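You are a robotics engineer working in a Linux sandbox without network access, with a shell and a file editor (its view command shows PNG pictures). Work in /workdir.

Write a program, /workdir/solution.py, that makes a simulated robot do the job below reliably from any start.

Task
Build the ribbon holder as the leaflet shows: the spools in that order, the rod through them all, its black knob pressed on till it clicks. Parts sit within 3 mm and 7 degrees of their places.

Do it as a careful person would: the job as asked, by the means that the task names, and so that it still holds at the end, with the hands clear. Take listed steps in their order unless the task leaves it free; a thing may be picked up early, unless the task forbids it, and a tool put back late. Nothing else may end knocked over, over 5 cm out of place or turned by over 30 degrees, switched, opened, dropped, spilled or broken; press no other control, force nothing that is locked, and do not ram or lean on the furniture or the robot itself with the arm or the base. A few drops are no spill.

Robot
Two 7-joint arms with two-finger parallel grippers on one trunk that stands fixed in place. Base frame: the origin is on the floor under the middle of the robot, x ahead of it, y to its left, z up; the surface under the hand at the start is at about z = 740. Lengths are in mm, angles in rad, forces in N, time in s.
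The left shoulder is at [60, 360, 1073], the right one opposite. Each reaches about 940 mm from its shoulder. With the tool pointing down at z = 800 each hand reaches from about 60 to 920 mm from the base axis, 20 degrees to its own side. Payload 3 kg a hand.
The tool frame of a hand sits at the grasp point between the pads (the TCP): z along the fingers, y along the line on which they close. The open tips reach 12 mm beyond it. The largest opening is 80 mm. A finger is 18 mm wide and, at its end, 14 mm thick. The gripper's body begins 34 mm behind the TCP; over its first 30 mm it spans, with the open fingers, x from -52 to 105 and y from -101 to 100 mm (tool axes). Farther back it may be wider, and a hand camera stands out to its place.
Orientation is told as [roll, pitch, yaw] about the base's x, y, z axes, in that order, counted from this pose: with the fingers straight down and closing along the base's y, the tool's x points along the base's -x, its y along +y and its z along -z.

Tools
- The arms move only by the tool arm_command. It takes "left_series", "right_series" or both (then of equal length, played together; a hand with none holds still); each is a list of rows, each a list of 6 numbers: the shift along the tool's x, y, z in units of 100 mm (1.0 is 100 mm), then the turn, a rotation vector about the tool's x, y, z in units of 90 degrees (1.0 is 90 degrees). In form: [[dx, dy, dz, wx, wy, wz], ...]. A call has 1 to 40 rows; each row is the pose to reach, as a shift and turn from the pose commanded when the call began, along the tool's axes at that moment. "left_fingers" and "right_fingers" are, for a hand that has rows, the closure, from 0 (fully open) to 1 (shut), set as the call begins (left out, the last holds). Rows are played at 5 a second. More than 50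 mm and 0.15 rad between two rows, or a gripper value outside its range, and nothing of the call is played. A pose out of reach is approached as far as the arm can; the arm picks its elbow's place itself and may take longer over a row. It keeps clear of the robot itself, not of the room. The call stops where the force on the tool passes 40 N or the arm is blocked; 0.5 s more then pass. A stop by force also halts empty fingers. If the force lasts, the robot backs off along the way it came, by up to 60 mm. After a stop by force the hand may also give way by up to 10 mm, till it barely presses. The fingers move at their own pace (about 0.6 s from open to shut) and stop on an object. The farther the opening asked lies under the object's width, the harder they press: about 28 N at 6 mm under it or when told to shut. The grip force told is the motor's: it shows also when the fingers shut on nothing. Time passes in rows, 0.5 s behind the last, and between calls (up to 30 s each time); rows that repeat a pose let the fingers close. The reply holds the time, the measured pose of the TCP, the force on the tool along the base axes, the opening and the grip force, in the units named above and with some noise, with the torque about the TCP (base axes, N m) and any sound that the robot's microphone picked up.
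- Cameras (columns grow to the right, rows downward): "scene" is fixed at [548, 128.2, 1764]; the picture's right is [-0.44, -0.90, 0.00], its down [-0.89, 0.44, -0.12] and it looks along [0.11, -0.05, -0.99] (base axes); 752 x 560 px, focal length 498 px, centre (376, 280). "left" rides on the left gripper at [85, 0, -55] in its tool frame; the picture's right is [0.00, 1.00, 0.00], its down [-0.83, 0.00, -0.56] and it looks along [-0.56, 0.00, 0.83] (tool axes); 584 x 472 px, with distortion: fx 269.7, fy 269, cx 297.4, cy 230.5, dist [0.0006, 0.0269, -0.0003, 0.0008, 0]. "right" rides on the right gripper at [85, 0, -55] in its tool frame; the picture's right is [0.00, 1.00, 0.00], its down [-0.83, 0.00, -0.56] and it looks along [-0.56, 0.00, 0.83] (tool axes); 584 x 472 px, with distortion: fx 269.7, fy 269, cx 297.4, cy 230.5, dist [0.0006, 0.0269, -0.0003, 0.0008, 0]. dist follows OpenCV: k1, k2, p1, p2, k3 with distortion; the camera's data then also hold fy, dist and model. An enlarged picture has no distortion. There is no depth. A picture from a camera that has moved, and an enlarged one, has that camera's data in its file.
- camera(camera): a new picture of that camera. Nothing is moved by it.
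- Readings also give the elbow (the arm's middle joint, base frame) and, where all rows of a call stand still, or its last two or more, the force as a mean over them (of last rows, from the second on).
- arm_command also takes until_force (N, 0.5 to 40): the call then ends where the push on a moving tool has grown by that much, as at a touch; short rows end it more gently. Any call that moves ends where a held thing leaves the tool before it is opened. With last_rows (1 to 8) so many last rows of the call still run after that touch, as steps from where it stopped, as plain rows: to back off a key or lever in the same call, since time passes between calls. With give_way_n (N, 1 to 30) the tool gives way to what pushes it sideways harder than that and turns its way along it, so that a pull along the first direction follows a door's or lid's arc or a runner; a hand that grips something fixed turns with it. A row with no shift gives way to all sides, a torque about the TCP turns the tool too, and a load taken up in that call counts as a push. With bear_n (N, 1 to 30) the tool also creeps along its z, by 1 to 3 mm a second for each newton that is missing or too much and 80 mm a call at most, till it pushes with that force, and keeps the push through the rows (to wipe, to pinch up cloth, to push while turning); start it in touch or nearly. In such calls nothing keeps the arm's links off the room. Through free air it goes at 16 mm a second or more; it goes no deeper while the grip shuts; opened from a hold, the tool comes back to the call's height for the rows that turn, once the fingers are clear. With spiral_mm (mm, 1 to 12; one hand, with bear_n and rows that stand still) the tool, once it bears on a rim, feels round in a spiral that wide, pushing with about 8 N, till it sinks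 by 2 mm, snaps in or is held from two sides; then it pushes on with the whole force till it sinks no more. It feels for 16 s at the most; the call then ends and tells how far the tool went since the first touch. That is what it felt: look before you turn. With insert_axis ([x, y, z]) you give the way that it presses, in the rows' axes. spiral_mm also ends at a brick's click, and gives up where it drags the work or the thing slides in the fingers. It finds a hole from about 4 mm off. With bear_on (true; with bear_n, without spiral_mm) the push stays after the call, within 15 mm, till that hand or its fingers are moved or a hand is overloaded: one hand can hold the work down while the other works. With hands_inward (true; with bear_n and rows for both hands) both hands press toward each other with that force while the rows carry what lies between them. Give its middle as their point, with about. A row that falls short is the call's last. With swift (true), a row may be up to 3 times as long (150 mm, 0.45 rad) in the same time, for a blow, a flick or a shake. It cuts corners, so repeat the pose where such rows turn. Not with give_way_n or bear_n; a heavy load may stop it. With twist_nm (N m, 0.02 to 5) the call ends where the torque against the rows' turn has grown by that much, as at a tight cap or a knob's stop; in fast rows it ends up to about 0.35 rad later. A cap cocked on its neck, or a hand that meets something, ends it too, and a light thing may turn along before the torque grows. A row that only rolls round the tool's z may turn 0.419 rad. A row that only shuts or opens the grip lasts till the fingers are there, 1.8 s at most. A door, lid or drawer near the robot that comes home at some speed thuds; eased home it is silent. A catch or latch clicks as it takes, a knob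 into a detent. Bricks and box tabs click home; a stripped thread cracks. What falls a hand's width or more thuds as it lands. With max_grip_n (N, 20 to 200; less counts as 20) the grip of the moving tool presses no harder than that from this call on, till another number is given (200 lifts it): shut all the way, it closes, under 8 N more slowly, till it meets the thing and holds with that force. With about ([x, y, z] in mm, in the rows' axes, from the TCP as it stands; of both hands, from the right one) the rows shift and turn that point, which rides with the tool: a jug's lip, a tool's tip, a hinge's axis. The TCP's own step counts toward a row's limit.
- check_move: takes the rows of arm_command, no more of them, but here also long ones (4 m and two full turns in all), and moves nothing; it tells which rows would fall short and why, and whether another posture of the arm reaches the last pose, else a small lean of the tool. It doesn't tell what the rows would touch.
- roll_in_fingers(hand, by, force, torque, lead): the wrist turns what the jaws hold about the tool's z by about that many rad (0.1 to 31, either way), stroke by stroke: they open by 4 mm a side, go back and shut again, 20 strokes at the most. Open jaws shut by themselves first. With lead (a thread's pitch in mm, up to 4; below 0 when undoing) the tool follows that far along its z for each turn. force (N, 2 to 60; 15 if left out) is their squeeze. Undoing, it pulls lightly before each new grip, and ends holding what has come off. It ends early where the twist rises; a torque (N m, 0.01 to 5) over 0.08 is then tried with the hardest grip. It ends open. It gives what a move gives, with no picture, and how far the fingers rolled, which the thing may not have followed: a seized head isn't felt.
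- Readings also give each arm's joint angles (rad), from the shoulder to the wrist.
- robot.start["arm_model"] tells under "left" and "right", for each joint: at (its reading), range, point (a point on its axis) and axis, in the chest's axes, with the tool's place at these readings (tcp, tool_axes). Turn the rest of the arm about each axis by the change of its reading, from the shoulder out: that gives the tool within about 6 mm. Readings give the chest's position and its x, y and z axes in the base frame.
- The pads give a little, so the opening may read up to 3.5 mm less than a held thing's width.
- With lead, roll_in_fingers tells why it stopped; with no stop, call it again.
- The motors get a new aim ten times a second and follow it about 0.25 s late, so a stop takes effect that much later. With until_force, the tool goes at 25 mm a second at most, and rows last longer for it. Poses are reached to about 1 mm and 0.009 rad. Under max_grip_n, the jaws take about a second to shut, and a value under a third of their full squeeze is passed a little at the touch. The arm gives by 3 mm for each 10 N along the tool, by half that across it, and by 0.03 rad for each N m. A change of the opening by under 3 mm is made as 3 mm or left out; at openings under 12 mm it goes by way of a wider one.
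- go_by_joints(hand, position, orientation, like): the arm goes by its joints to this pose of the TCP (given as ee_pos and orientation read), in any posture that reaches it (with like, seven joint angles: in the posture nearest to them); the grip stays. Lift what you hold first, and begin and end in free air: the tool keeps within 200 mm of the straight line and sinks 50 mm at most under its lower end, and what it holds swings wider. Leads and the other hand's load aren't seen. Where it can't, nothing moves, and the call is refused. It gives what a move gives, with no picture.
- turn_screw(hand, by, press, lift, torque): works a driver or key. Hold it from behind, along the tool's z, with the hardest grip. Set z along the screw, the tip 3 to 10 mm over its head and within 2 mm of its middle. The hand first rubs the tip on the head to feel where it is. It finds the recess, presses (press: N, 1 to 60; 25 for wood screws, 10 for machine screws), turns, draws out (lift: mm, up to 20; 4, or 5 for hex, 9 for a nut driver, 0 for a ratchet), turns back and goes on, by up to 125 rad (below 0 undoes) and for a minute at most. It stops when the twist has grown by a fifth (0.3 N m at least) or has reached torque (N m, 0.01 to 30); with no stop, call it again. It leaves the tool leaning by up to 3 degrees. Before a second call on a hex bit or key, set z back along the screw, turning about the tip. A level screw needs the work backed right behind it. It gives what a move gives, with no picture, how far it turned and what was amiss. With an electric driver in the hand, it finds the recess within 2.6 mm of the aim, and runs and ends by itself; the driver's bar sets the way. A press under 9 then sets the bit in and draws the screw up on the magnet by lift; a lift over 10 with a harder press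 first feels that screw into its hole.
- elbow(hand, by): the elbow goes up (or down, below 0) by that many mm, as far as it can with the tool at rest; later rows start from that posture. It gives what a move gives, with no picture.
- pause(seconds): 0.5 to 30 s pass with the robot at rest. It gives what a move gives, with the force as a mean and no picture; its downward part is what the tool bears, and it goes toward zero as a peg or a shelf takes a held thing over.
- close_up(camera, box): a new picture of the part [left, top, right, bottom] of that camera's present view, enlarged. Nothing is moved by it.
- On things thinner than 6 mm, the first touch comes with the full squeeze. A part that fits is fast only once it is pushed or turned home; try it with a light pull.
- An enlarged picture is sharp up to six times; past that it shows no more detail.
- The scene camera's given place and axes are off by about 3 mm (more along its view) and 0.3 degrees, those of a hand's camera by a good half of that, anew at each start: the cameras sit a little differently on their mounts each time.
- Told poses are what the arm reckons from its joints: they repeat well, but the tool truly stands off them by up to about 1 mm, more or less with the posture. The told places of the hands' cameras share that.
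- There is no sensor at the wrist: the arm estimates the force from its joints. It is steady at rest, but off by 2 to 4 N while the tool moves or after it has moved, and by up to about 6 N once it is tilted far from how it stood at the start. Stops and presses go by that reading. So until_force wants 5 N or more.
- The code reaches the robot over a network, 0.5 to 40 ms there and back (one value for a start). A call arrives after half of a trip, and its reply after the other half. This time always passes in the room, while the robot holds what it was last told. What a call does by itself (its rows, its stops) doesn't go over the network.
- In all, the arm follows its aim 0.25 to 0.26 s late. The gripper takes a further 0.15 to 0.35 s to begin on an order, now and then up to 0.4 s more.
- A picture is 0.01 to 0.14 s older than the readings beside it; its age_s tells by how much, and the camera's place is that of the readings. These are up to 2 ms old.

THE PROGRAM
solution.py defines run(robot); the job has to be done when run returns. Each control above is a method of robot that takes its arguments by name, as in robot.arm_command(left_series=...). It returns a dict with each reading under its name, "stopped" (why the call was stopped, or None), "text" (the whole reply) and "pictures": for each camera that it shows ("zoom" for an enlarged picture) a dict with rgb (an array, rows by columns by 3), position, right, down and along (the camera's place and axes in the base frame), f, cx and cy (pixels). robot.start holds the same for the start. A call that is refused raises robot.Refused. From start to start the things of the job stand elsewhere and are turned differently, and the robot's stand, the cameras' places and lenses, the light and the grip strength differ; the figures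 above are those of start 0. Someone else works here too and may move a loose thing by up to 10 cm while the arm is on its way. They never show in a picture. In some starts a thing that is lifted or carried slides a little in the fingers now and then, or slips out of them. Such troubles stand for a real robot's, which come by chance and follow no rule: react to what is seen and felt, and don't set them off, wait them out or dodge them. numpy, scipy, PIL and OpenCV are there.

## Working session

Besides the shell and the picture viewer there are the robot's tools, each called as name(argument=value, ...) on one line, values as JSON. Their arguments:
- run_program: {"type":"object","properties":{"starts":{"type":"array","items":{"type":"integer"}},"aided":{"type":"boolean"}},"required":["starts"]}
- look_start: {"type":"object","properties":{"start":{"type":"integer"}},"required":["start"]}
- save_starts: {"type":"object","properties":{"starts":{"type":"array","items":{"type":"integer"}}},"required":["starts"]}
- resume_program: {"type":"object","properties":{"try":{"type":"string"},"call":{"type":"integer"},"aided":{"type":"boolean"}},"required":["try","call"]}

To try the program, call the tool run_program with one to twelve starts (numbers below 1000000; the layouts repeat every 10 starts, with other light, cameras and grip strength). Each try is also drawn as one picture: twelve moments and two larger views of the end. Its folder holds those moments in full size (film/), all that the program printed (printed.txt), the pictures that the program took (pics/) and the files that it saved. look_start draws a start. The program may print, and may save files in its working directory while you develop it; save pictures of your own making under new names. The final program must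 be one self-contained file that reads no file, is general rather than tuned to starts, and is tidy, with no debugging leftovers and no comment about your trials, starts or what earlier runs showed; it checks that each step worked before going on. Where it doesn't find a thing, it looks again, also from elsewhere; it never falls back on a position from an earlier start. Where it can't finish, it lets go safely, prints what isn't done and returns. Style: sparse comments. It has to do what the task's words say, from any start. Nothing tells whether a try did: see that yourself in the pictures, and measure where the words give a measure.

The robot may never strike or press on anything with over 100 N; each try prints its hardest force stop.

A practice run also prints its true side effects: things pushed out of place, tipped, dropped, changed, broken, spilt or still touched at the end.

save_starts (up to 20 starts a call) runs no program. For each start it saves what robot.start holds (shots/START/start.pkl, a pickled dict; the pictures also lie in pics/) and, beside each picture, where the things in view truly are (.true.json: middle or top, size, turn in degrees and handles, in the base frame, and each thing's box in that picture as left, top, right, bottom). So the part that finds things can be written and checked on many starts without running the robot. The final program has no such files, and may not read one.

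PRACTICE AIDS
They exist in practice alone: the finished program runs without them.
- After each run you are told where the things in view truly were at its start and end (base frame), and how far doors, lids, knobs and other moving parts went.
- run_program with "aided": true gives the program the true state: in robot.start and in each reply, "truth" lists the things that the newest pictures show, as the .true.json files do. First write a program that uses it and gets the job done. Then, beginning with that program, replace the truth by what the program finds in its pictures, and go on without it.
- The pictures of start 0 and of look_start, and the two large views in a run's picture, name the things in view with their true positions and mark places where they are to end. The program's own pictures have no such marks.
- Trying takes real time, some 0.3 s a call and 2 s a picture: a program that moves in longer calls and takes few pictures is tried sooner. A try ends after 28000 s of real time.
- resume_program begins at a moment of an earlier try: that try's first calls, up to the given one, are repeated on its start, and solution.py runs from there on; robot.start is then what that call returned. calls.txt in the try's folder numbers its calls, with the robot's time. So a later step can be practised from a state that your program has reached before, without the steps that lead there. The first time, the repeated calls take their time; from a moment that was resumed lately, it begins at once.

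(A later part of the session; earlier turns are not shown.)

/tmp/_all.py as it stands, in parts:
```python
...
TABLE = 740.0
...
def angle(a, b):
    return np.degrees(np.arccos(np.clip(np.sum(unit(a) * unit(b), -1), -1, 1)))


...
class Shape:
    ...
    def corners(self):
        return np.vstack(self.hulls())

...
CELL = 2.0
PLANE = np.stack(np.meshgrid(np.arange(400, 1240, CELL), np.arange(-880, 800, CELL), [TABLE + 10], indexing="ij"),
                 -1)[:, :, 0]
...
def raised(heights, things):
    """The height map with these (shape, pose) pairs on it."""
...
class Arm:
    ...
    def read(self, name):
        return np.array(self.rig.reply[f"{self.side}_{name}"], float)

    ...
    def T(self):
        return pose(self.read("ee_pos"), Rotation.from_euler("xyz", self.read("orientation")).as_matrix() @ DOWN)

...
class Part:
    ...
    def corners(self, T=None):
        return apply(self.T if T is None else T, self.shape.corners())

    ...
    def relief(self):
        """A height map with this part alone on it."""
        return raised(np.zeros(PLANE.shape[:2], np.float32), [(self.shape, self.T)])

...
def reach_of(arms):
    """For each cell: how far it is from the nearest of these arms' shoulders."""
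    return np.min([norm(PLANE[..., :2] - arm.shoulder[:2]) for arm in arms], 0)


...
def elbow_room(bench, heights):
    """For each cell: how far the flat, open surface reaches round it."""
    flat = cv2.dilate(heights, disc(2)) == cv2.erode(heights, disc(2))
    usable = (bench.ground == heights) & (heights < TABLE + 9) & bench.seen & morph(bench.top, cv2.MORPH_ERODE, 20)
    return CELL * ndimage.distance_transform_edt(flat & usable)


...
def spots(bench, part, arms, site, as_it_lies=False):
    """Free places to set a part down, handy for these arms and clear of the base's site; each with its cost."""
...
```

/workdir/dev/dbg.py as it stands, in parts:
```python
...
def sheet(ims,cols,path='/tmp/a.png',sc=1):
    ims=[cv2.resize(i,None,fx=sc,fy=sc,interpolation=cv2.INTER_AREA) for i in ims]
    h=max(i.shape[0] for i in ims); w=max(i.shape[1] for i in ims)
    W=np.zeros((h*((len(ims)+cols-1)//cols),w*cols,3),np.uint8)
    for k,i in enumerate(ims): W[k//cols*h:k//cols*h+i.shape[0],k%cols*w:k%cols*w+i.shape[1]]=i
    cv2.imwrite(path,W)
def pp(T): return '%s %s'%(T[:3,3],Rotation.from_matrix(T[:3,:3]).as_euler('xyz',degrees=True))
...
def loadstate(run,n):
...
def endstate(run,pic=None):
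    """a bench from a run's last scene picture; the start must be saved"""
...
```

```bash
cd /workdir; cat dev/src/40_plan.py; cat dev/dbg.py
```

```text
# ---------------------------------------------------------------- planning

def finger_points(closed, opening):
    P = np.vstack([lattice((-9, closed / 2, -6), (9, opening / 2 + 14.5, 12), 7),
                   lattice((-10, opening / 2 + 14, -15), (10, opening / 2 + 21, -8), 10),
                   lattice((-11, opening / 2 + 14, -34), (11, opening / 2 + 26, -19), 11)])
    return np.vstack([P, P * (1, -1, 1)])


def body_points():
    palm = lattice((-20, -102, -104), (20, 102, -34), 12)
    palm = palm[palm[:, 2] > -104]
    palm[:, 0] *= 1 + (-34 - palm[:, 2]) / 120 * (np.abs(palm[:, 1]) < 60)
    camera = apply(MOUNT, lattice((-14, -14, -25), (14, 14, 1), 14))
    around = np.stack([np.cos(np.arange(20) * np.pi / 10), np.sin(np.arange(20) * np.pi / 10), np.zeros(20)], -1)
    wrist = [around * r + z * Z for r, z in ((46, -110), (48, -135), (50, -160), (62, -207), (62, -260))]
    return np.vstack([palm, lattice((-52, -16, -81), (-28, 16, -45), 12), lattice((30, -13, -66), (76, 13, -62), 13),
                      camera, *wrist])


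BODY = body_points()


class Space:
    """Tells how far a hand and its forearm stay above a height map."""

    def __init__(self, heights):
        self.tight = cv2.dilate(heights, np.ones((3, 3), np.uint8))
        self.wide = cv2.dilate(heights, disc(10))
        # the lowest places for the middle of a ball as thick as the wrist
        self.ball = np.max([cv2.dilate(self.wide[::4, ::4], disc(radius / 4)) + rise
                            for radius, rise in ((16, 62), (32, 56), (48, 44), (56, 22))], 0)

    def headroom(self, arm, poses, joints=None):
        P = arm.forearm(poses, joints)
        i, j = cells(P)
        return (P[..., 2] - self.ball[i // 4, j // 4]).min(-1)

    def postures(self, arm, poses):
        """Like the arm's own, with the cost of a forearm that comes close to things."""
        cost, joints = arm.postures(poses)
        room = self.headroom(arm, poses, joints)
        return cost + np.where(room < 0, np.inf, (np.maximum(16 - room, 0) / 9) ** 2), joints

    def above(self, poses, points):
        P = apply(poses, points)
        at = cells(P)
        return (P[..., 2] - self.tight[at]).min(-1), (P[..., 2] - self.wide[at]).min(-1)

    def judge(self, poses, closed, opening):
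        """How far each tool pose has to rise to be clear, and the cost of its closeness to things."""
        fingers, fingers_wide = self.above(poses, finger_points(closed, opening))
        body, body_wide = self.above(poses, BODY)
        rise = np.maximum(np.maximum(1.8 - fingers, 4 - body), 0)
        return rise, np.clip((14 - body_wide - rise) / 10, 0, 2) ** 2 + np.clip(-(fingers_wide + rise) / 5, 0, 0.7)


class Hold:
    """A pair of faces (or a drum's axis) to grip: the frame's y is the closing line, its origin the pads' aim."""

    def __init__(self, frame, width, face, cost=0.0, spare=14.0):
        self.frame, self.width, self.cost, self.opening = frame, width, cost, width + spare
        self.face = np.vstack([lattice(lo, hi, 2) for lo, hi in face])
        self.full = 7.5 if np.ptp(self.face[:, :2]) == 0 else 32.0

    def bearing(self, grasps):
        """How much of the pads bears on the part, from 0 to 1."""
        P = apply(inv(grasps), self.face)
        inside = np.minimum(9 - np.abs(P[..., 0]), 9 - np.abs(P[..., 2] - 3))
        return np.minimum(np.clip(inside / 3, 0, 1).sum(-1) / self.full, 1)


HOLDS = {
    "base": [Hold(shift(x, 0, 11.5) @ turn(Z, 90), 35, [((x, -18, -3), (x, 18, 11))], abs(x) / 15, 8)
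             for x in (0, -PITCH, PITCH)],
    "panel": [Hold(shift(x), 48, [((-46, 0, -6), (32, 0, 6))], abs(x - 14) / 25) for x in (22, 14, 2, -14, -32)]
    + [Hold(shift(x), 48, [((-46, 0, -6), (32, 0, 6))], 1.5, 6) for x in (22, 2, -32)]
    + [Hold(shift(x, y) @ turn(X, 90), 12, [((-46, -24, 0), (32, 24, 0))], 1) for x in (20, 0) for y in (-12, 12)],
    "rail": [Hold(shift(x), 34, [((-100, 0, -6), (100, 0, 6))], abs(x) / 12) for x in (0, -20, 20, -40, 40)],
    "rod": [Hold(shift(z=z), 22, [((0, 0, -5), (0, 0, 9))]) for z in (1, -2)],
    "knob": [Hold(shift(z=z), 22, [((0, 0, -10), (0, 0, 7))]) for z in (2, 4, 6)]
    + [Hold(turn(X, 90), 20, [((-7, -7, 0), (7, 7, 0))], 3)],
    **{colour: [Hold(shift(), 50, [((0, 0, -11), (0, 0, 11))])] for colour in SPOOL_COLOURS}}
SWEEP = np.array([turn(Y, a) @ turn(Z, side) @ shift(z=-back)
                  for a in range(0, 360, 4) for side in (0, 180) for back in (3, 5.5)])
FLIPS = {"base": [], "rod": [], "knob": [], "panel": [X], "rail": [Z]}
STEEPEST = np.cos(np.radians(66))
RELEASE = 8.0


def spins(kind, T, rolls=(0,)):
    """The poses of a round part that look like T and have their y level, or rolled by these angles."""
    if SHAPES[kind].boxes:
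        return [T]
    if abs(T[2, 2]) > 0.9:
        return [T @ turn(Z, a) for a in range(0, 180, 15)]
    level = np.degrees(np.arctan2(T[2, 1], T[2, 0]))
    return [T @ turn(Z, level + roll) for roll in rolls]


def likenesses(kind, T):
    flipped = [T] + [T @ turn(axis, 180) for axis in FLIPS.get(kind, [X])]
    halves = [shift()] if SHAPES[kind].boxes else [shift(), turn(Z, 180)]
    return np.array([V @ half for U in flipped for V in spins(kind, U) for half in halves])


def tilt_of(T):
    return np.degrees(np.arctan2(T[..., 2, 0], -T[..., 2, 2]))


class Task:
    """Where a part is to go: the arms that may take it, its goals, the shifts it passes, and a cost by tool tilt.

    `before` holds the parts that will have gone to other poses by then.
    """

    def __init__(self, arms, goals, ways=((0, 0, 0),), tilts=(-90, 90), strictness=0.1):
        self.arms, self.goals, self.ways = arms, goals, [shift(*way) for way in ways]
        self.tilts, self.strictness, self.before = tilts, strictness, {}

    def taste(self, poses):
        tilt = tilt_of(poses)
        return self.strictness * np.abs(tilt - np.clip(tilt, *self.tilts))


class Grip:
    """A way to hold a part: `grasp` is the tool's pose in the part's frame."""

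    def __init__(self, arm, part, hold, grasp, source, goal=None, cost=0.0):
        self.arm, self.part, self.hold, self.grasp = arm, part, hold, grasp
        self.source, self.goal, self.cost = source, goal, cost


def distrust(part, tools):
    """The cost of tool poses that are like those that have missed this part."""
    return sum(3 * (norm(tools[:, :3, 3] - miss[:3, 3]) < 15) * np.maximum(1 - gap_angles(miss, tools) / 30, 0)
               for miss in part.misses)


def grasps(part, T, space):
    """For each hold: the part's poses, the grasps on them that are clear of all else, and their costs."""
    for hold in HOLDS[part.kind]:
        poses = np.array(spins(part.kind, T, (0, -15, 15, -30, 30)))
        sources, tools = np.repeat(poses, len(SWEEP), 0), (poses[:, None] @ hold.frame @ SWEEP).reshape(-1, 4, 4)
        keep = (-tools[:, 2, 2] > STEEPEST) & (np.abs(tools[:, 2, 1]) < 0.55)
        if not keep.any():
            continue
        sources, tools = sources[keep], tools[keep]
        rise, cost = space.judge(tools, hold.width, hold.opening)
        tools[:, 2, 3] += rise
        found = inv(sources) @ tools
        bearing = hold.bearing(found)
        keep = (bearing > 0.3) & (rise < 15)
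        cost += hold.cost + 6 * (1 - bearing) ** 2 + 2 * (1 + tools[:, 2, 2]) + 4 * np.abs(tools[:, 2, 1])
        cost += distrust(part, tools)
        if keep.any():
            yield hold, sources[keep], found[keep], cost[keep]


def transfers(part, T, task, space):
    """Grips that take a part from T to one of the task's goals, the best first."""
    goals = np.concatenate([likenesses(part.kind, goal) for goal in task.goals])
    out, best = [], 40.0
    for hold, sources, found, floor in grasps(part, T, space):
        ends = goals[:, None] @ found
        floor = floor + 2 * (1 + ends[..., 2, 2]) + task.taste(ends)
        g, f = np.nonzero((-ends[..., 2, 2] > STEEPEST) & (floor < best))
        order = np.argsort(floor[g, f])
        for chunk in np.split(order, np.arange(150, len(order), 150)):
            if not len(chunk) or floor[g[chunk[0]], f[chunk[0]]] > best + 2:
                break
            cost = floor[g[chunk], f[chunk]]
            stations = np.array([way @ ends[g[chunk], f[chunk]] for way in task.ways])
            for poses in stations:
                rise, close = space.judge(poses, hold.width, hold.width + RELEASE)
                cost = cost + np.where(rise > 1.2, np.inf, close / len(stations) + rise ** 2)
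            clear = np.isfinite(cost)
            for arm in task.arms if clear.any() else []:
                picks = sources[f[chunk[clear]]] @ found[f[chunk[clear]]]
                (first, q), *later = (space.postures(arm, poses) for poses in [picks, *stations[:, clear]])
                total = cost[clear] + first + np.mean([c for c, _ in later], 0) + gap_angles(arm.T, picks) / 150
                total += np.abs(q[:, 6] - later[0][1][:, 6]) ** 2 / 12
                out += [Grip(arm, part, hold, found[f[k]], sources[f[k]], goals[g[k]], c)
                        for k, c in zip(chunk[clear], total) if c < 40]
                best = min(best, total.min())
    return sorted(out, key=lambda grip: grip.cost)


def routes(arm, start, end, space, points):
    """Ways over the things from one pose to another.

    The tool turns either way round: as it goes, at one of the ends, or upright at a handy place.
    """
    short = wrap(heading(end[:3, 1]) - heading(start[:3, 1]))
    handy = shift(640, 170 * arm.outward, end[2, 3]) @ tool(heading(start[:3, 1]) - 90)
    out = []
    for yaw in (short, short - 360 * np.sign(short))[:1 + (abs(short) > 30)]:
        rest = pose(end[:3, 3], turn(Z, -yaw) @ end)
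        turns = int(max(abs(yaw), gap(start, rest)[1]) / 30) + 1
        shares = np.linspace(0, 1, turns + 1)
        orders = [zip(shares, shares), [(0, 0)] + [(1, t) for t in shares], [(0, t) for t in shares] + [(1, 1)]]
        paths = [[pose(between(start, end, s)[:3, 3], turn(Z, yaw * t) @ between(start, rest, t)) for s, t in order]
                 for order in orders] + [[start] + [handy @ turn(Z, -yaw * t) for t in shares] + [end]]
        for path, detour in zip(map(np.array, paths if turns > 1 else paths[:1]), (0, 2, 2, 5)):
            fine = np.array([between(a, b, t) for a, b in zip(path, path[1:])
                             for t in np.linspace(0, 1, int(gap(a, b)[0] / 15) + 5)])
            room = np.minimum(space.above(fine, points)[1], space.headroom(arm, fine))
            path[:, 2, 3] = np.max(fine[:, 2, 3] + np.maximum(16 - room, 0))
            costs, joints = arm.postures(path)
            wrist = arm.joints[6] if gap(arm.T, start)[0] < 1 else joints[0, 6]
            wound = abs(joints[-1, 6] - wrist + np.radians(yaw)) > np.pi
            cost = np.minimum(costs[1:], 30).max() + abs(yaw) / 60 + detour + 12 * wound
            if path[0, 2, 3] < TABLE + 330:
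                out.append((cost, list(path) + [end]))
    return [path for _, path in sorted(out, key=lambda route: route[0])[:4]]
import os, glob, json, pickle, sys, time
_src=''.join(open(f).read() for f in sorted(glob.glob('/workdir/dev/src/*.py')))
open('/tmp/_all.py','w').write(_src)
exec(compile(_src,'/tmp/_all.py','exec'))
np.set_printoptions(precision=2,suppress=True,linewidth=160)
def loadpic(p):
    c=json.load(open(p+'.json')); c['rgb']=cv2.imread(p+'.png')[...,::-1].copy(); return c
def runview(run,n):
    d=glob.glob(f'/workdir/runs/{run:03d}_*')[0]
    p=glob.glob(f'{d}/pics/{n:03d}_*.png')[0][:-4]; c=loadpic(p)
    cam='scene' if c['position'][2]>1500 else ('left' if run==5 else 'right')
    return View(c,camera_pose(c),white_of(loadpic(f'{d}/pics/000_{cam}')['rgb']))
def draw(view,items,others=(),scale=1,gamma=.7):
    im=(255*(view.rgb[...,::-1]/255)**gamma).astype(np.uint8); im=cv2.resize(im,None,fx=scale,fy=scale,interpolation=cv2.INTER_CUBIC)
    for shape,T in items:
        P,N,o=shape.contour(apply(inv(T),view.eye)); P=apply(T,P)
        if not len(P): continue
        k=view.sees(P,others)
        for uv,oo in zip((view.project(P[k])+.5)*scale-.5,o[k]):
            cv2.circle(im,(int(uv[0]*16),int(uv[1]*16)),16,(255,0,255) if oo else (255,255,0),-1,cv2.LINE_AA,4)
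    return im
def sheet(ims,cols,path='/tmp/a.png',sc=1):
    ims=[cv2.resize(i,None,fx=sc,fy=sc,interpolation=cv2.INTER_AREA) for i in ims]
    h=max(i.shape[0] for i in ims); w=max(i.shape[1] for i in ims)
    W=np.zeros((h*((len(ims)+cols-1)//cols),w*cols,3),np.uint8)
    for k,i in enumerate(ims): W[k//cols*h:k//cols*h+i.shape[0],k%cols*w:k%cols*w+i.shape[1]]=i
    cv2.imwrite(path,W)
def pp(T): return '%s %s'%(T[:3,3],Rotation.from_matrix(T[:3,:3]).as_euler('xyz',degrees=True))
def truthT(t,kind):
    c=np.array(t['centre'])
    return c
KIND={'ribbon holder base':'base','end panel':'panel','spool rod':'rod','top rail':'rail','rod knob':'knob','holder parts board':'parts board','reel board':'reel board','satin ribbon spool':'spool'}
def shotview(n):
    c=loadpic(f'/workdir/shots/{n}/pics/000_scene'); st=pickle.load(open(f'/workdir/shots/{n}/start.pkl','rb'))
    class R: start=st
    rig=Rig(R)
    return View(c,camera_pose(c),white_of(c['rgb']),rig.left.blockers()+rig.right.blockers()), json.load(open(f'/workdir/shots/{n}/pics/000_scene.true.json'))['things'],rig
class FakeRig(Rig):
    def view(self,arm=None,points=None): return self.v
def shotbench(n):
    v,tr,rig=shotview(n); rig.__class__=FakeRig; rig.v=v
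    b=Bench(rig); b.map_table(v); miss=[p for p in [b.base]+b.boards if not b.find(p,v)]; b.map_boards(); miss+=[p for p in [b.rail,*b.panels,*b.spools,b.rod,b.knob] if not b.find(p,v)]; b.map_cradles(); return b,v,tr,miss
def loadstate(run,n):
    import gzip
    st=pickle.load(gzip.open(rundir(run)+f'/st{n:03d}.pkl'))
    class R: start=st['start']
    rig=Rig(R); b=Bench(rig); B=Builder(rig,b)
    for p,(T,built,place) in zip(b.boards+b.parts,st['parts']): p.T,p.built,p.place=T,built,place
    b.top,b.clutter,b.ground,B.site=st['top'],st['clutter'],st['ground'],st['site']
    b.cradles, b.seen = st.get('cradles'), st.get('seen', st['top'].copy())
    for a,(m,w) in zip(rig.arms,st['arms']): a.mount,a.white=m,w
    rig.scene_T,rig.scene_white=st['scene']
    return B,b,rig
def ft(T): return '%d,%d,%d y%d t%d'%(*T[:3,3],wrap(heading(T[:3,1])-90),tilt_of(T))
def desc(g): return '%s%.1f(%s > %s)'%(g.arm.side[0],g.cost,ft(g.source@g.grasp),ft(g.goal@g.grasp))

def rundir(run):
    a,_,b=str(run).partition('_'); return glob.glob('/workdir/runs/%03d_start%s'%(int(a),b or '*'))[0]
def handview(run,n,rig,cam=None):
    """the picture taken at call n"""
    d=rundir(run); L=open(d+'/calls.txt').read().split('\n')
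    k=sum(l.split()[-1] in('camera','close_up') for l in L[:n] if l); fs=[f for f in sorted(glob.glob(d+'/pics/*.json'),key=lambda f:int(os.path.basename(f).split('_')[0])) if not os.path.basename(f).startswith('000')]
    tot=sum(l.split()[-1] in('camera','close_up') for l in L if l); c=loadpic(fs[k-1-(tot-len(fs))][:-5]); T=camera_pose(c)
    if T[2,3]>1500: return View(c,rig.scene_T,rig.scene_white)
    a=getattr(rig,cam); return View(c,T@inv(MOUNT)@a.mount,a.white)
def endstate(run,pic=None):
    """a bench from a run's last scene picture; the start must be saved"""
    n=int(run.split('_')[1]); d=rundir(run)
    st=pickle.load(open(f'/workdir/shots/{n}/start.pkl','rb'))
    class R: start=st
    rig=Rig(R); rig.__class__=FakeRig
    for a in rig.arms:
        rig.reply[a.side+'_ee_pos']=a.home[:3,3].tolist()
    f=pic or sorted(glob.glob(d+'/pics/*scene.png'),key=lambda f:int(os.path.basename(f).split('_')[0]))[-1][:-4]
    c0=loadpic(d+'/pics/003_scene'); v0=View(c0,camera_pose(c0),white_of(c0['rgb']))
    c=loadpic(f); rig.v=v=View(c,camera_pose(c),white_of(c['rgb']))
    b=Bench(rig); b.map_table(v0)
    for p in [b.base]+b.boards: b.find(p,v)
    b.map_boards()
    for p in [b.rail,*b.panels,*b.spools,b.rod,b.knob]: b.find(p,v)
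    b.map_cradles(); B=Builder(rig,b); B.site=b.base.T; b.base.built=True
    return B,b,rig
```

```bash
cd /workdir; cat dev/src/35_bench.py; cat dev/sub.py; cat dev/build.sh; ls -d tries/* 2>/dev/null | tail -30; ls
```

```text
# ---------------------------------------------------------------- what lies where

CRADLES = Shape().solid((-8, -8, 19), (1, 8, 30)).solid((-8, -8, 163), (1, 8, 174))
RULER = Shape().solid((-104, -48, 10), (104, -30, 11))
POCKETS = {TABLE + 15: 11.0, TABLE + 22: 14.0}  # the depth of the spools' pockets in the reel board and the base
UNSEEN = 40.0


class Part:
    def __init__(self, name, kind, place=None):
        self.name, self.kind, self.shape = name, kind, SHAPES[kind]
        self.place = place
        self.T, self.built = None, False
        self.inspected, self.dropped_at, self.misses = None, None, []

    def corners(self, T=None):
        return apply(self.T if T is None else T, self.shape.corners())

    def surroundings(self, margin):
        corners = self.shape.corners()
        return apply(self.T, corners + margin * np.sign(corners))

    def middle(self, T=None):
        return apply(self.T if T is None else T, self.shape.middle())

    def relief(self):
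        """A height map with this part alone on it."""
        return raised(np.zeros(PLANE.shape[:2], np.float32), [(self.shape, self.T)])

    def last_place(self):
        return next((T[:3, 3] for T in (self.T, self.dropped_at) if T is not None), None)

    def surprise(self, T):
        """How much better a picture has to show the part at T than where it last was."""
        place = self.last_place()
        return 0.0 if place is None else np.clip((norm((T[:3, 3] - place)[:2]) - 200) / 1500, 0, 0.2)


class Bench:
    """The parts, the boards and all else on the table."""

    def __init__(self, rig):
        self.rig = rig
        self.base = Part("base", "base")
        self.panels = [Part(f"{which} panel", "panel") for which in ("first", "second")]
        self.spools = [Part(f"{colour} spool", colour, shift((k - 2) * PITCH, 0, AXIS) @ LYING)
                       for k, colour in enumerate(SPOOL_COLOURS)]
        self.rod = Part("rod", "rod", shift(98.5, 0, AXIS) @ LYING)
        self.knob = Part("knob", "knob", shift(-100.5, 0, AXIS) @ LYING)
        self.rail = Part("top rail", "rail", shift(0, 0, 83))
        self.boards = [Part(kind, kind) for kind in ("parts board", "reel board")]
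        self.parts = [self.base, *self.panels, *self.spools, self.rod, self.knob, self.rail]
        self.top = self.seen = self.clutter = self.ground = self.cradles = None

    def held(self):
        return [arm.load.part for arm in self.rig.arms if arm.load]

    def loose(self):
        return [p for p in self.parts[1:] if not p.built and p not in self.held()]

    def mounted(self):
        return [p for p in self.parts[1:] if p.built]

    def things(self, *without):
        return [(p.shape, p.T) for p in self.parts if p.T is not None and p not in [*self.held(), *without]]

    def heights(self, *without):
        """The height map; what no picture has shown counts as covered."""
        return raised(np.maximum(self.ground, TABLE + UNSEEN * (self.top & ~self.seen)), self.things(*without))

    def on_top_of(self, part):
        top = cv2.erode(part.relief(), disc(2))
        return [p for p in self.loose() if p.T is not None and p.middle()[2] > part.middle()[2] + 4
                and np.sum(top[cells(underside(p.shape, p.T))] > 0) > 5]

    def set_base(self, T):
        self.base.T = T
        for part in self.mounted():
            part.T = T @ part.place

    def map_table(self, view):
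        self.top, self.seen, self.clutter = read_table(view)
        self.ground = self.clutter

    def widen(self, view):
        """Adds the bare table that a hand's camera shows near by."""
        bare = morph(bare_cells(view, seen_cells(view) & (norm(PLANE - view.eye) < 450)), cv2.MORPH_OPEN, 12)
        self.top = table_round(self.top | bare)
        self.seen = self.seen | morph(bare, cv2.MORPH_CLOSE, 20)

    def map_boards(self):
        self.ground = raised(self.clutter, [(board.shape, board.T) for board in self.boards if board.T is not None])
        if self.cradles is not None:
            self.ground = raised(self.ground, [(CRADLES, self.boards[0].T @ self.cradles)])

    def map_cradles(self):
        board = self.boards[0]
        if board.T is not None and self.rod.T is not None:
            flat = aligned(self.rod.T, Z, self.rod.T[:3, 2] * (X + Y))
            self.cradles = inv(board.T) @ aligned(flat, X, Z)
            self.map_boards()

    def rest(self, part, T):
        """T at the height and slant that the things under the part give it."""
        heights = raised(self.ground, self.things(part))
        corners = part.corners(T)
        level = np.median(heights[cells((corners + part.middle(T)) / 2)])
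        if part.kind in ("panel", "rail") or part is self.rod and abs(level - TABLE - 8) > 3:
            return rested(part.shape, T, ndimage.grey_erosion(heights, 2))
        if part is self.base or part in self.boards:
            level = TABLE
        elif part is self.rod:
            level = TABLE + 13
        elif part in self.spools and abs(T[2, 2]) < 0.5 and abs(level - TABLE - 15) < 3:
            level -= 9
        return shift(z=level - corners[:, 2].min()) @ T

    def measure(self, part, view, prior, reach=8.0):
        """Fits a part that lies loose; gives its pose and how well the picture bears that out."""
        others = [] if part in self.boards else self.things(part)
        if part is self.base:
            others = self.things(part, *self.mounted()) + [(p.shape, prior @ p.place) for p in self.mounted()]

        def fitted(T, depth, slant, span):
            T, share = fit(alone(part.shape), T, view, (8, 8, depth, slant, slant, 12), others, span)
            return T, share * min(1.0, filled(view, part.shape, T, others) / 0.6)

        T = self.rest(part, prior)
        slant = 3.0 if view.near and np.abs(T[2, :3]).max() < 0.9995 else 0.2
        T, share = fitted(self.rest(part, fitted(T, 1, slant, reach)[0]), 1, slant, 4)
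        best = T if view.near and part not in self.boards else self.rest(part, T), share
        if share < 0.8 and part not in self.boards + [self.knob]:
            for start in (T, prior):
                T, share = fitted(start, 12 if view.near else 2, 15, reach)
                if part.corners(T)[:, 2].min() > TABLE - 4:
                    best = max(best, (T, share - 0.1), key=lambda b: b[1])
        return best

    def leaning(self, part, view, prior):
        """Like `measure`, for a spool or a panel that has fallen against something."""
        middle, others, found = part.middle(prior), self.things(part), []
        spread = (8, 8, 12 if view.near else 2, 15, 15, 15)
        for degrees, way in ((d, a + d) for d in (30, 60) for a in range(0, 360, 60)):
            T = shift(*middle) @ turn(turn(Z, way)[:3, 0], degrees) @ shift(*-middle) @ prior
            rise = self.ground[cells(middle)] - part.corners(T)[:, 2].min()
            T = shift(*rise * (middle - view.eye) / (middle - view.eye)[2]) @ T
            for reach in (11, 4):
                T, share = fit(alone(part.shape), T, view, spread, others, reach)
            share *= min(1.0, filled(view, part.shape, T, others) / 0.6) * (part.corners(T)[:, 2].min() > TABLE - 6)
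            found.append((T, share - 0.1))
        return max(found, key=lambda f: f[1])

    def examine(self, part, view):
        """Like `measure`, but weighs the poses that a part is easily taken for."""
        if part is self.knob:
            return self.examine_knob(view)
        found = [self.measure(part, view, part.T, 11)]
        if part is self.rod:
            poses = [part.T @ shift(z=d) for d in range(-30, 31, 10)] + [part.T @ shift(z=193) @ turn(X, 180)]
            found = [self.measure(part, view, T) for T in poses]
        elif part in self.spools + self.panels and found[0][1] < 0.8:
            found.append(self.leaning(part, view, part.T))
        return max(found, key=lambda f: f[1])

    def examine_knob(self, view):
        """Tries each attitude on each surface near by, and takes the one whose edges are sharpest."""
        knob, others, found = self.knob, self.things(self.knob), []
        middle = dark_spot(view, knob.T[:3, 3], others)
        heights, ray = raised(self.ground, others), middle - view.eye
        levels, counts = np.unique(heights[cells(middle + lattice((-14, -14, 0), (14, 14, 0), 7))].round(),
                                   return_counts=True)
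        lying = [(turn(Z, yaw) @ LYING, 0) for yaw in range(0, 360, 30)]
        levels = [(level, 0) for level in levels[np.argsort(-counts)[:2]]]
        for level, sunk in levels + [(level, POCKETS[level]) for level, _ in levels if level in POCKETS]:
            # the glossy side may mirror the table, so that the dark spot is the top alone
            for T, lift in lying + [(turn(X, flip), lift) for flip in (0, 180) for lift in (0, 5, 10)]:
                z = level - sunk - knob.corners(T)[:, 2].min()
                T = pose(view.eye + ray * (z + lift - view.eye[2]) / ray[2] - lift * Z, T)
                for reach in (3 if lift else 8, 2):
                    T, share = fit(alone(knob.shape), T, view, (8, 8, 0.02, 0.02, 0.02, 15), others, reach)
                corners = knob.corners(T)
                under = heights[cells((corners + T[:3, 3]) / 2)].max()
                crown = 0.85 * corners[corners[:, 2] > corners[:, 2].max() - 3] + 0.15 * T[:3, 3]
                black = view.sample(crown[None], view.chance("black", "white")).mean()
                score = crispness(view, knob.shape, T, others) + 0.3 * share + black
                score -= 0.15 * (abs(under - level) > 3) + 0.03 * (sunk > 0)
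                if T[2, 2] < -0.9:
                    score += 0.2 if shows_hole(view, T) else -0.2
                found.append((score + 0.05 * (T[2, 2] > 0.9), T, share * min(1.0, black / 0.6)))
        return max(found, key=lambda f: f[0])[1:]

    def refine(self, view, part):
        """Measures the boards and the loose parts near one that is to be taken."""
        for other in self.boards + self.loose():
            if other is not part and other.T is not None:
                if norm(apply(other.T, footprint(other)) - part.middle()).min() < 70:
                    T, share = self.measure(other, view, other.T, 5.5)
                    if share > 0.75 and gap(T, other.T)[0] < 9 and gap(T, other.T)[1] < 4:
                        other.T = T
                        self.map_boards()

    def find(self, part, view, arm=None, least=0.5, apart=True):
        """Searches a whole picture for a part, and looks closely at what may be it.

        With `apart`, it is not sought on top of things of its own colour.
        """
        allowed = self.top & seen_cells(view) & ~morph(self.clutter > TABLE, cv2.MORPH_DILATE, 4)
        alike = [p for p in self.boards + self.parts if p is not part and p.T is not None
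                 and (p.shape.colours[0] == part.shape.colours[0] or (part is self.rod and p is self.rail))]
        for other in alike if apart else []:
            allowed &= silhouette(other.shape, other.T, view.eye) == 0
        if part.kind == "yellow" and self.base.T is not None:
            allowed &= silhouette(RULER, self.base.T, view.eye) == 0
        heights = self.clutter if part in self.boards + [self.base] else raised(self.ground, self.things(part))
        inside = morph(self.top, cv2.MORPH_ERODE, 20) & (reach_of(self.rig.arms) < 1050)
        rough = [T for _, T in guesses(view, part.kind, heights, allowed) if inside[cells(part.middle(T))]]
        best, near = (least, None), 0.6 * np.ptp(part.shape.corners(), axis=0).max()
        for _ in range(3):
            if not rough or best[0] > 0.75:
                break
            here = [T for T in rough if norm(part.middle(T) - part.middle(rough[0])) < near]
            rough = [T for T in rough if not any(T is U for U in here)]
            close = self.close_up(arm, np.vstack([part.corners(T) for T in here]))
            found = [self.measure(part, close, T) for T in here]
            if part in self.spools + self.panels and max(share for _, share in found) < 0.75:
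                found.append(self.leaning(part, close, here[0]))
            for k, (T, share) in enumerate(found):
                if part is self.base:
                    T = ruler_in_front(close, T)
                if not any(p.kind == part.kind and same_outline(p, T) for p in alike):
                    best = max(best, (share - 0.02 * k - part.surprise(T), T), key=lambda b: b[0])
        if best[1] is not None:
            part.T = best[1]
            self.seen |= morph(part.relief() > 0, cv2.MORPH_DILATE, 40)
        return best[1] is not None

    def close_up(self, arm, points):
        return self.rig.view(arm, np.vstack([points - 10, points + 10]))


def same_outline(part, T):
    """Whether a part at T would cover the same patch of the table as it does now."""
    return norm(part.corners(T)[:, None, :2] - part.corners()[:, :2]).min(1).max() < 6


def reach_of(arms):
    """For each cell: how far it is from the nearest of these arms' shoulders."""
    return np.min([norm(PLANE[..., :2] - arm.shoulder[:2]) for arm in arms], 0)


def footprint(part):
    """Points on the box round a part, in its own frame."""
    corners = part.shape.corners()
    return lattice(corners.min(0), corners.max(0), 16)


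def filled(view, shape, T, others):
    """The share of a part's own colour just inside its outline."""
    P, N, outer = shape.contour(apply(inv(T), view.eye))
    P = apply(T, (P - 2.5 * N)[outer])
    P = P[view.sees(P, others)]
    if len(P) < 8:
        return 0.0
    F = view.colour(view.sample(P[None], view.smooth(1.0)))[0]
    return float(np.mean(np.min([misfit(F, name) for name in shape.colours], 0) < 6))


def dark_spot(view, point, others):
    """The middle of the knob-sized black patch near a point."""
    span = np.arange(-30, 31.0)
    P = point + np.stack(np.meshgrid(span, span, [0]), -1)[:, :, 0] @ aligned(shift(), Z, view.eye - point)[:3, :3].T
    dark = view.sample(P, view.chance("black")) * view.sees(P.reshape(-1, 3), others).reshape(P.shape[:2])
    score = ndimage.gaussian_filter(dark, 7, mode="constant") - norm(P - point) / 300
    return P[np.unravel_index(score.argmax(), score.shape)]


def shows_hole(view, T):
    """Whether the knob's end is dark just inside the hole's rim; the hole's floor may shine."""
    ring = Shape().ring(0, 6.6, -10).points
    hole, face = (view.sample(apply(T, ring * (share, share, 1))[None]).mean(-1) for share in (0.5, 1))
    return np.median(hole - 0.42 * face) < 0


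def ruler_in_front(view, T):
    strip = np.linspace((-90, -39, 11), (90, -39, 11), 40)[None]
    return max((T, T @ turn(Z, 180)), key=lambda U: view.sample(apply(U, strip), view.chance("yellow")).mean())
def sub(p,a,b):
    import glob
    p=glob.glob('/workdir/dev/src/'+p+'*')[0] if p[0].isdigit() else '/workdir/dev/'+p
    s=open(p).read(); assert s.count(a)>=1,(p,a); open(p,'w').write(s.replace(a,b))
def cut(p,a,b,new):
    import glob
    p=glob.glob('/workdir/dev/src/'+p+'*')[0] if p[0].isdigit() else '/workdir/dev/'+p
    s=open(p).read(); i=s.index(a); j=s.index(b,i+1) if b else len(s); open(p,'w').write(s[:i]+new+s[j:])
#!/bin/bash
# build.sh [final | extra.py]
cd /workdir
if [ "$1" = final ]; then cat dev/src/*.py > solution.py; else cat dev/src/*.py dev/hooks.py $1 > solution.py; fi
python3 -m py_compile solution.py && wc -l solution.py
__pycache__
dev
pics
runs
shots
solution.py
start0
```

```bash
cd /workdir; ls runs | tail -14; ls runs/054_start285/pics | tail -8; ls runs/054_start282/pics | tail -4; cat runs/054_start285/printed.txt; python3 - <<'E'
import glob,os,cv2
def last(r):
    return sorted(glob.glob(f'/workdir/runs/{r}/pics/*scene.png'),key=lambda f:int(os.path.basename(f).split('_')[0]))[-1]
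a=cv2.imread(last('054_start282')); b=cv2.imread(last('054_start285'))
print(a.shape,b.shape)
import numpy as np
cv2.imwrite('/tmp/a.png',np.hstack([a,b]))
E
```

```text
052_start278
052_start279
054_start280
054_start281
054_start282
054_start283
054_start284
054_start285
054_start286
054_start287
054_start288
054_start289
054_start290
054_start297
223_zoom.json
223_zoom.png
224_scene.json
224_scene.png
225_zoom.json
225_zoom.png
226_zoom.json
226_zoom.png
155_zoom.json
155_zoom.png
156_zoom.json
156_zoom.png
Trouble: the left arm stopped on its way: stopped in row 2 (left hand): the held thing left the tool; the commanded pose is now the measured one
Trouble: the first panel slipped out of the fingers
NoGrip: there is no way to take the knob
Trouble: the right arm stopped on its way: stopped in row 7 (right hand): the held thing left the tool; the commanded pose is now the measured one
Trouble: the second panel slipped out of the fingers
Trouble: the second panel can be neither taken nor drawn nearer
Trouble: the second panel can be neither taken nor drawn nearer
Trouble: the second panel can be neither taken nor drawn nearer
Trouble: the second panel can be neither taken nor drawn nearer
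Trouble: the second panel can be neither taken nor drawn nearer
Trouble: the second panel can be neither taken nor drawn nearer
Trouble: the second panel can be neither taken nor drawn nearer
Trouble: the second panel can be neither taken nor drawn nearer
Trouble: the second panel can be neither taken nor drawn nearer
Trouble: the second panel can be neither taken nor drawn nearer
Trouble: the second panel can be neither taken nor drawn nearer
Not in place: second panel, red spool, yellow spool, green spool, blue spool, pink spool, rod, knob, top rail
(560, 752, 3) (560, 752, 3)
```

View /tmp/a.png

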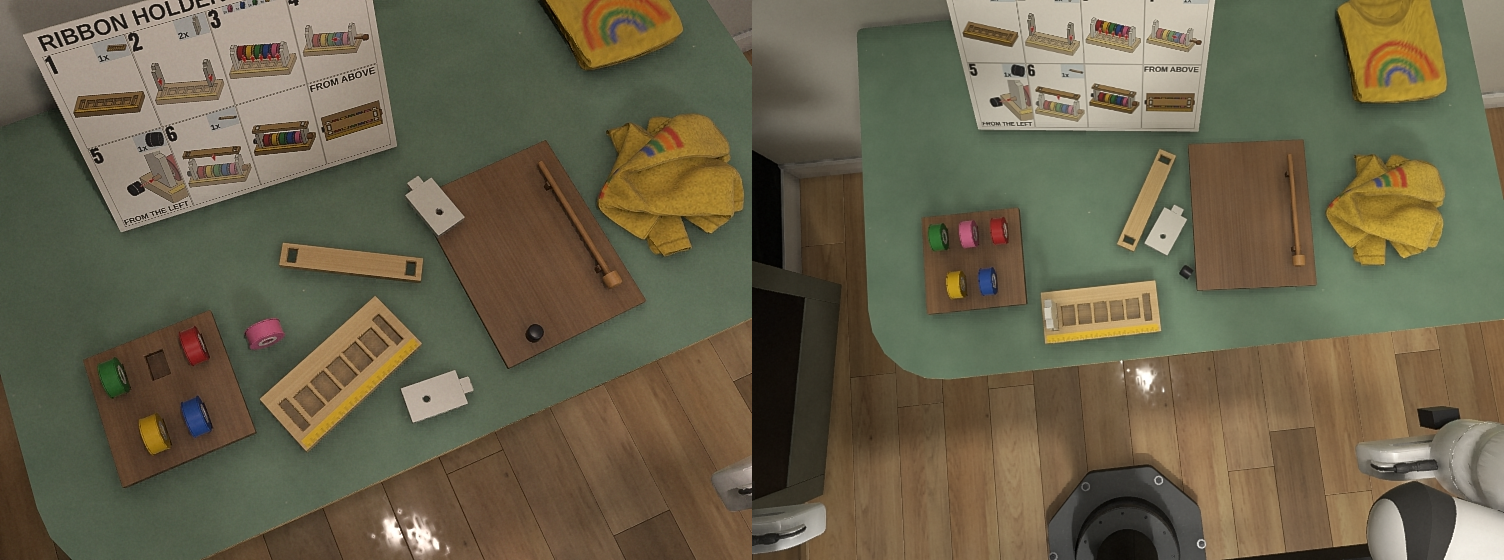

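```bash
cd /workdir; cat > /tmp/t1.py <<'E'
exec(open('dev/dbg.py').read())
ims=[]
for run in ('54_282','54_285'):
    B,b,rig=endstate(run)
    for p in b.boards+b.parts: print(p.name, None if p.T is None else pp(p.T))
    part=max(b.panels,key=lambda p:p.T[0,3] if p.T is not None else 0)
    heights = raised(b.heights(part), [(b.base.shape, B.site)])
    room=elbow_room(b,heights)
    reach=reach_of(rig.arms)
    radius = np.sort(np.ptp(part.shape.corners(), axis=0))[1] / 2
    print(radius, PLANE.shape, PLANE[0,0], PLANE[-1,-1], CELL)
    im=np.zeros(room.shape+(3,),np.uint8)
    im[...,0]=np.clip((heights-TABLE)*5,0,255); im[...,1]=np.clip(room*3,0,255); im[...,2]=80*(reach>800)+120*((room>radius+14)&(reach<=800))
    ims.append(im[::-1,::-1])
    print(len(list(spots(b,part,rig.arms,B.site))))
sheet(ims,2,sc=1)
E
python3 /tmp/t1.py; sed -n '/^def read_table/,/^def /p' dev/src/2*.py
```

```text
parts board [ 749.4  -369.4   747.05] [1.47 0.09 2.88]
reel board [748.73 163.14 748.35] [-0.3   0.25 -0.15]
base [687.3  -59.39 751.82] [ -0.05   0.43 -69.93]
first panel [ 609.87 -166.67  746.  ] [ -0.     0.   -94.03]
second panel [ 859.88 -267.82  759.3 ] [ 1.46 -0.18 13.32]
red spool [792.87 107.25 771.96] [  0.81 -89.94  90.99]
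yellow spool [702.97 190.44 771.94] [-178.37  -89.86  -91.98]
green spool [792.74 217.25 771.39] [-177.65  -89.97  -92.32]
blue spool [702.63 134.47 772.22] [  1.38 -89.91  89.43]
pink spool [773.05  16.19 765.02] [ 179.95  -89.9  -179.81]
rod [ 657.33 -446.43  764.  ] [179.79 -89.99   2.6 ]
knob [ 632.7  -316.28  762.76] [-0.04 -0.02  0.  ]
top rail [ 827.28 -130.91  746.  ] [-0.   -0.   60.09]
24.0 (420, 840, 3) [ 400. -880.  750.] [1238.  798.  750.] 2.0
0
parts board [ 788.   -317.15  746.88] [ -1.   -0.4 176.3]
reel board [752.71 201.67 748.99] [-0.68  0.27 -0.11]
base [633.5  -19.68 751.67] [  0.59  -0.11 -90.06]
first panel [ 774.58 -157.15  746.  ] [  0.    -0.   -34.74]
second panel [634.93  67.38 807.87] [-140.22  -79.66 -129.08]
red spool [797.1  146.02 772.99] [  1.18 -89.79  90.23]
yellow spool [705.68 227.78 772.42] [-177.55  -89.89  -92.66]
green spool [797.06 255.51 771.68] [-178.53  -89.82  -90.99]
blue spool [706.82 172.68 773.07] [  1.36 -89.88  89.2 ]
pink spool [796.25 200.18 772.34] [  1.68 -89.78  88.42]
rod [ 685.4  -382.15  764.05] [-179.88  -89.67   -4.73]
knob [ 689.41 -181.07  751.  ] [-176.72  -89.99 -133.76]
top rail [ 832.64 -125.3   746.  ] [  0.     0.   150.27]
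24.0 (420, 840, 3) [ 400. -880.  750.] [1238.  798.  750.] 2.0
18
def read_table(view):
    """The cells of the table's top, those that are in sight, and the heights of other people's things."""
    seen = seen_cells(view)
    bare = bare_cells(view, seen)
    top = table_round(bare)
    wooden = view.sample(PLANE, view.chance("wood", "board", "rod")) > 0.5
    other = morph(top & seen & ~bare & ~wooden, cv2.MORPH_OPEN, 4)
    core = morph(large(morph(ndimage.binary_fill_holes(other), cv2.MORPH_OPEN, 34), 9000), cv2.MORPH_CLOSE, 30) & ~bare
    clutter = ndimage.binary_dilation(core, iterations=22, mask=core | other)
    white = view.sample(PLANE, view.chance("white"))
    heights = np.full(top.shape, TABLE, np.float32)
    blobs, count = ndimage.label(clutter)
    for blob in (blobs == k + 1 for k in range(count)):
        heap = np.minimum(20 + CELL * ndimage.distance_transform_edt(blob), 60)
        heights[blob] += 300 if white[blob].mean() > 0.25 else heap[blob]
    # a thing that runs out of the picture may be of any size, and hides what is under it
    bulky = morph(ndimage.binary_fill_holes(other), cv2.MORPH_OPEN, 14) & ~clutter
    return top, seen & ~ndimage.binary_propagation(top & ~seen, mask=bulky | ~seen), heights
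```

View /tmp/a.png

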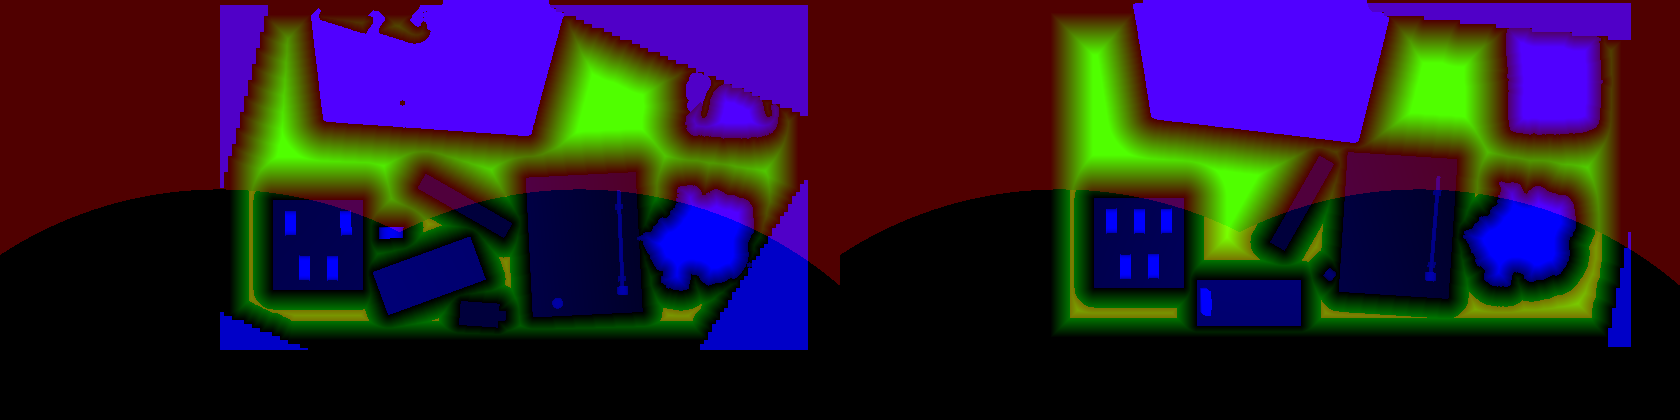

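```bash
cd /workdir; cat > /tmp/t2.py <<'E'
exec(open('dev/dbg.py').read())
import random
for d in sorted(glob.glob('runs/04[6-9]_*'))[::3]:
    fs=sorted(glob.glob(d+'/st*.pkl'))
    if not fs: continue
    run=os.path.basename(d).replace('start','').lstrip('0')
    out=[]
    for f in fs[::max(1,len(fs)//5)]:
        n=int(os.path.basename(f)[2:-4])
        try: B,b,rig=loadstate(run,n)
        except Exception as e: print(e); continue
        bo=b.boards[0]
        if bo.T is None: continue
        room=elbow_room(b,b.heights())
        m=bo.relief()>0
        out.append('%d z%.1f tilt%.2f room%.0f'%(n,bo.T[2,3],angle(bo.T[:3,2],Z),room[m].max()))
    print(run,out)
E
python3 /tmp/t2.py; sed -n '/^def raised/,/^def /p' dev/src/*.py; grep -n "parts board" dev/src/10* dev/src/25*
```

```text
46_220 ['21 z746.9 tilt1.46 room0', '161 z744.4 tilt0.12 room0', '223 z744.4 tilt0.12 room0', '306 z748.0 tilt1.31 room0', '419 z744.9 tilt0.30 room0']
46_223 ['21 z744.1 tilt0.05 room0', '93 z744.1 tilt0.05 room0', '154 z744.1 tilt0.05 room0', '195 z744.1 tilt0.05 room0', '238 z744.1 tilt0.05 room0', '309 z745.1 tilt0.38 room0']
46_226 ['21 z745.3 tilt0.45 room0', '78 z745.3 tilt0.45 room0', '128 z745.3 tilt0.45 room0', '168 z745.5 tilt0.47 room0', '229 z745.5 tilt0.47 room0', '287 z744.5 tilt0.23 room0', '338 z745.6 tilt0.56 room0']
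46_229 ['21 z744.5 tilt0.19 room0', '63 z745.0 tilt0.34 room0', '180 z744.8 tilt0.34 room0', '249 z745.0 tilt0.41 room0', '313 z744.7 tilt0.32 room0', '406 z744.4 tilt0.20 room0']
47_232 ['21 z745.4 tilt0.45 room0', '115 z745.4 tilt0.46 room0', '164 z745.4 tilt0.46 room0', '207 z745.4 tilt0.46 room0', '254 z745.4 tilt0.46 room0', '359 z744.2 tilt0.08 room0']
47_235 ['21 z744.1 tilt0.04 room0', '113 z744.0 tilt0.01 room0', '173 z744.2 tilt0.07 room0', '217 z744.2 tilt0.07 room0', '259 z744.2 tilt0.07 room0', '319 z744.5 tilt0.17 room0', '375 z744.5 tilt0.16 room0']
47_238 ['21 z744.4 tilt0.18 room0', '89 z744.5 tilt0.18 room0', '152 z745.0 tilt0.35 room0', '192 z745.0 tilt0.35 room0', '234 z745.0 tilt0.35 room0', '329 z744.7 tilt0.32 room0']
47_241 ['21 z745.3 tilt0.43 room0', '109 z745.6 tilt0.53 room0', '186 z745.6 tilt0.53 room0', '227 z745.6 tilt0.53 room0', '274 z745.6 tilt0.53 room0', '363 z745.5 tilt0.48 room0']
48_244 ['21 z744.2 tilt0.10 room0', '78 z744.4 tilt0.13 room0', '140 z744.4 tilt0.13 room0', '182 z744.4 tilt0.13 room0', '225 z744.4 tilt0.13 room0', '295 z744.2 tilt0.10 room0']
48_247 ['22 z746.1 tilt0.69 room0', '167 z745.1 tilt0.42 room0', '217 z745.7 tilt0.55 room0', '258 z745.7 tilt0.55 room0', '302 z745.7 tilt0.55 room0', '389 z744.2 tilt0.05 room0']
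48_250 ['21 z745.3 tilt0.45 room0', '114 z744.8 tilt0.27 room0', '179 z744.8 tilt0.27 room0', '220 z744.8 tilt0.27 room0', '263 z744.8 tilt0.27 room0', '333 z744.4 tilt0.14 room0']
48_253 ['22 z745.9 tilt0.65 room0', '85 z744.2 tilt0.07 room0', '154 z745.5 tilt0.57 room0', '365 z745.5 tilt0.60 room0', '483 z745.6 tilt0.61 room0', '544 z745.6 tilt0.61 room0', '641 z744.7 tilt0.23 room0']
49_256 ['21 z744.2 tilt0.09 room0', '78 z744.2 tilt0.09 room0', '128 z744.2 tilt0.09 room0', '168 z744.2 tilt0.09 room0', '214 z744.2 tilt0.09 room0', '281 z744.1 tilt0.02 room0']
49_259 ['21 z745.5 tilt0.61 room0', '107 z744.7 tilt0.24 room0', '154 z744.7 tilt0.38 room0', '195 z744.7 tilt0.38 room0', '242 z744.7 tilt0.38 room0', '323 z746.6 tilt0.86 room0', '379 z745.1 tilt0.54 room0']
49_262 ['21 z745.5 tilt0.58 room0', '149 z746.3 tilt0.77 room0', '199 z746.3 tilt0.77 room0', '245 z746.3 tilt0.77 room0', '287 z746.3 tilt0.77 room0', '352 z744.6 tilt0.18 room0', '432 z744.7 tilt0.24 room0']
49_265 ['21 z745.1 tilt0.39 room0', '54 z747.3 tilt1.57 room0', '212 z744.5 tilt0.20 room0', '283 z744.5 tilt0.20 room0', '366 z744.4 tilt0.14 room0']
def raised(heights, things):
    """The height map with these (shape, pose) pairs on it."""
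    heights = heights.copy()
    for shape, T in things:
        i, j = cells(apply(T, shape.corners()))
        area = np.s_[max(i.min() - 1, 0):i.max() + 2, max(j.min() - 1, 0):j.max() + 2]
        eyes = PLANE[area].reshape(-1, 3) + 500 * Z
        drop = shape.hit(apply(inv(T), eyes), np.tile(-T[2, :3], (len(eyes), 1)))
        heights[area] = np.maximum(heights[area], (eyes[:, 2] - drop).reshape(heights[area].shape))
    return heights


def underside(shape, T):
dev/src/10_geometry.py:251:              "parts board": Shape("board").box(0, 140, 110, 4), "reel board": Shape("board").box(0, 90, 90, 7.5)}
dev/src/25_search.py:11:         "parts board": [(shift(), range(0, 180, 4))],
```

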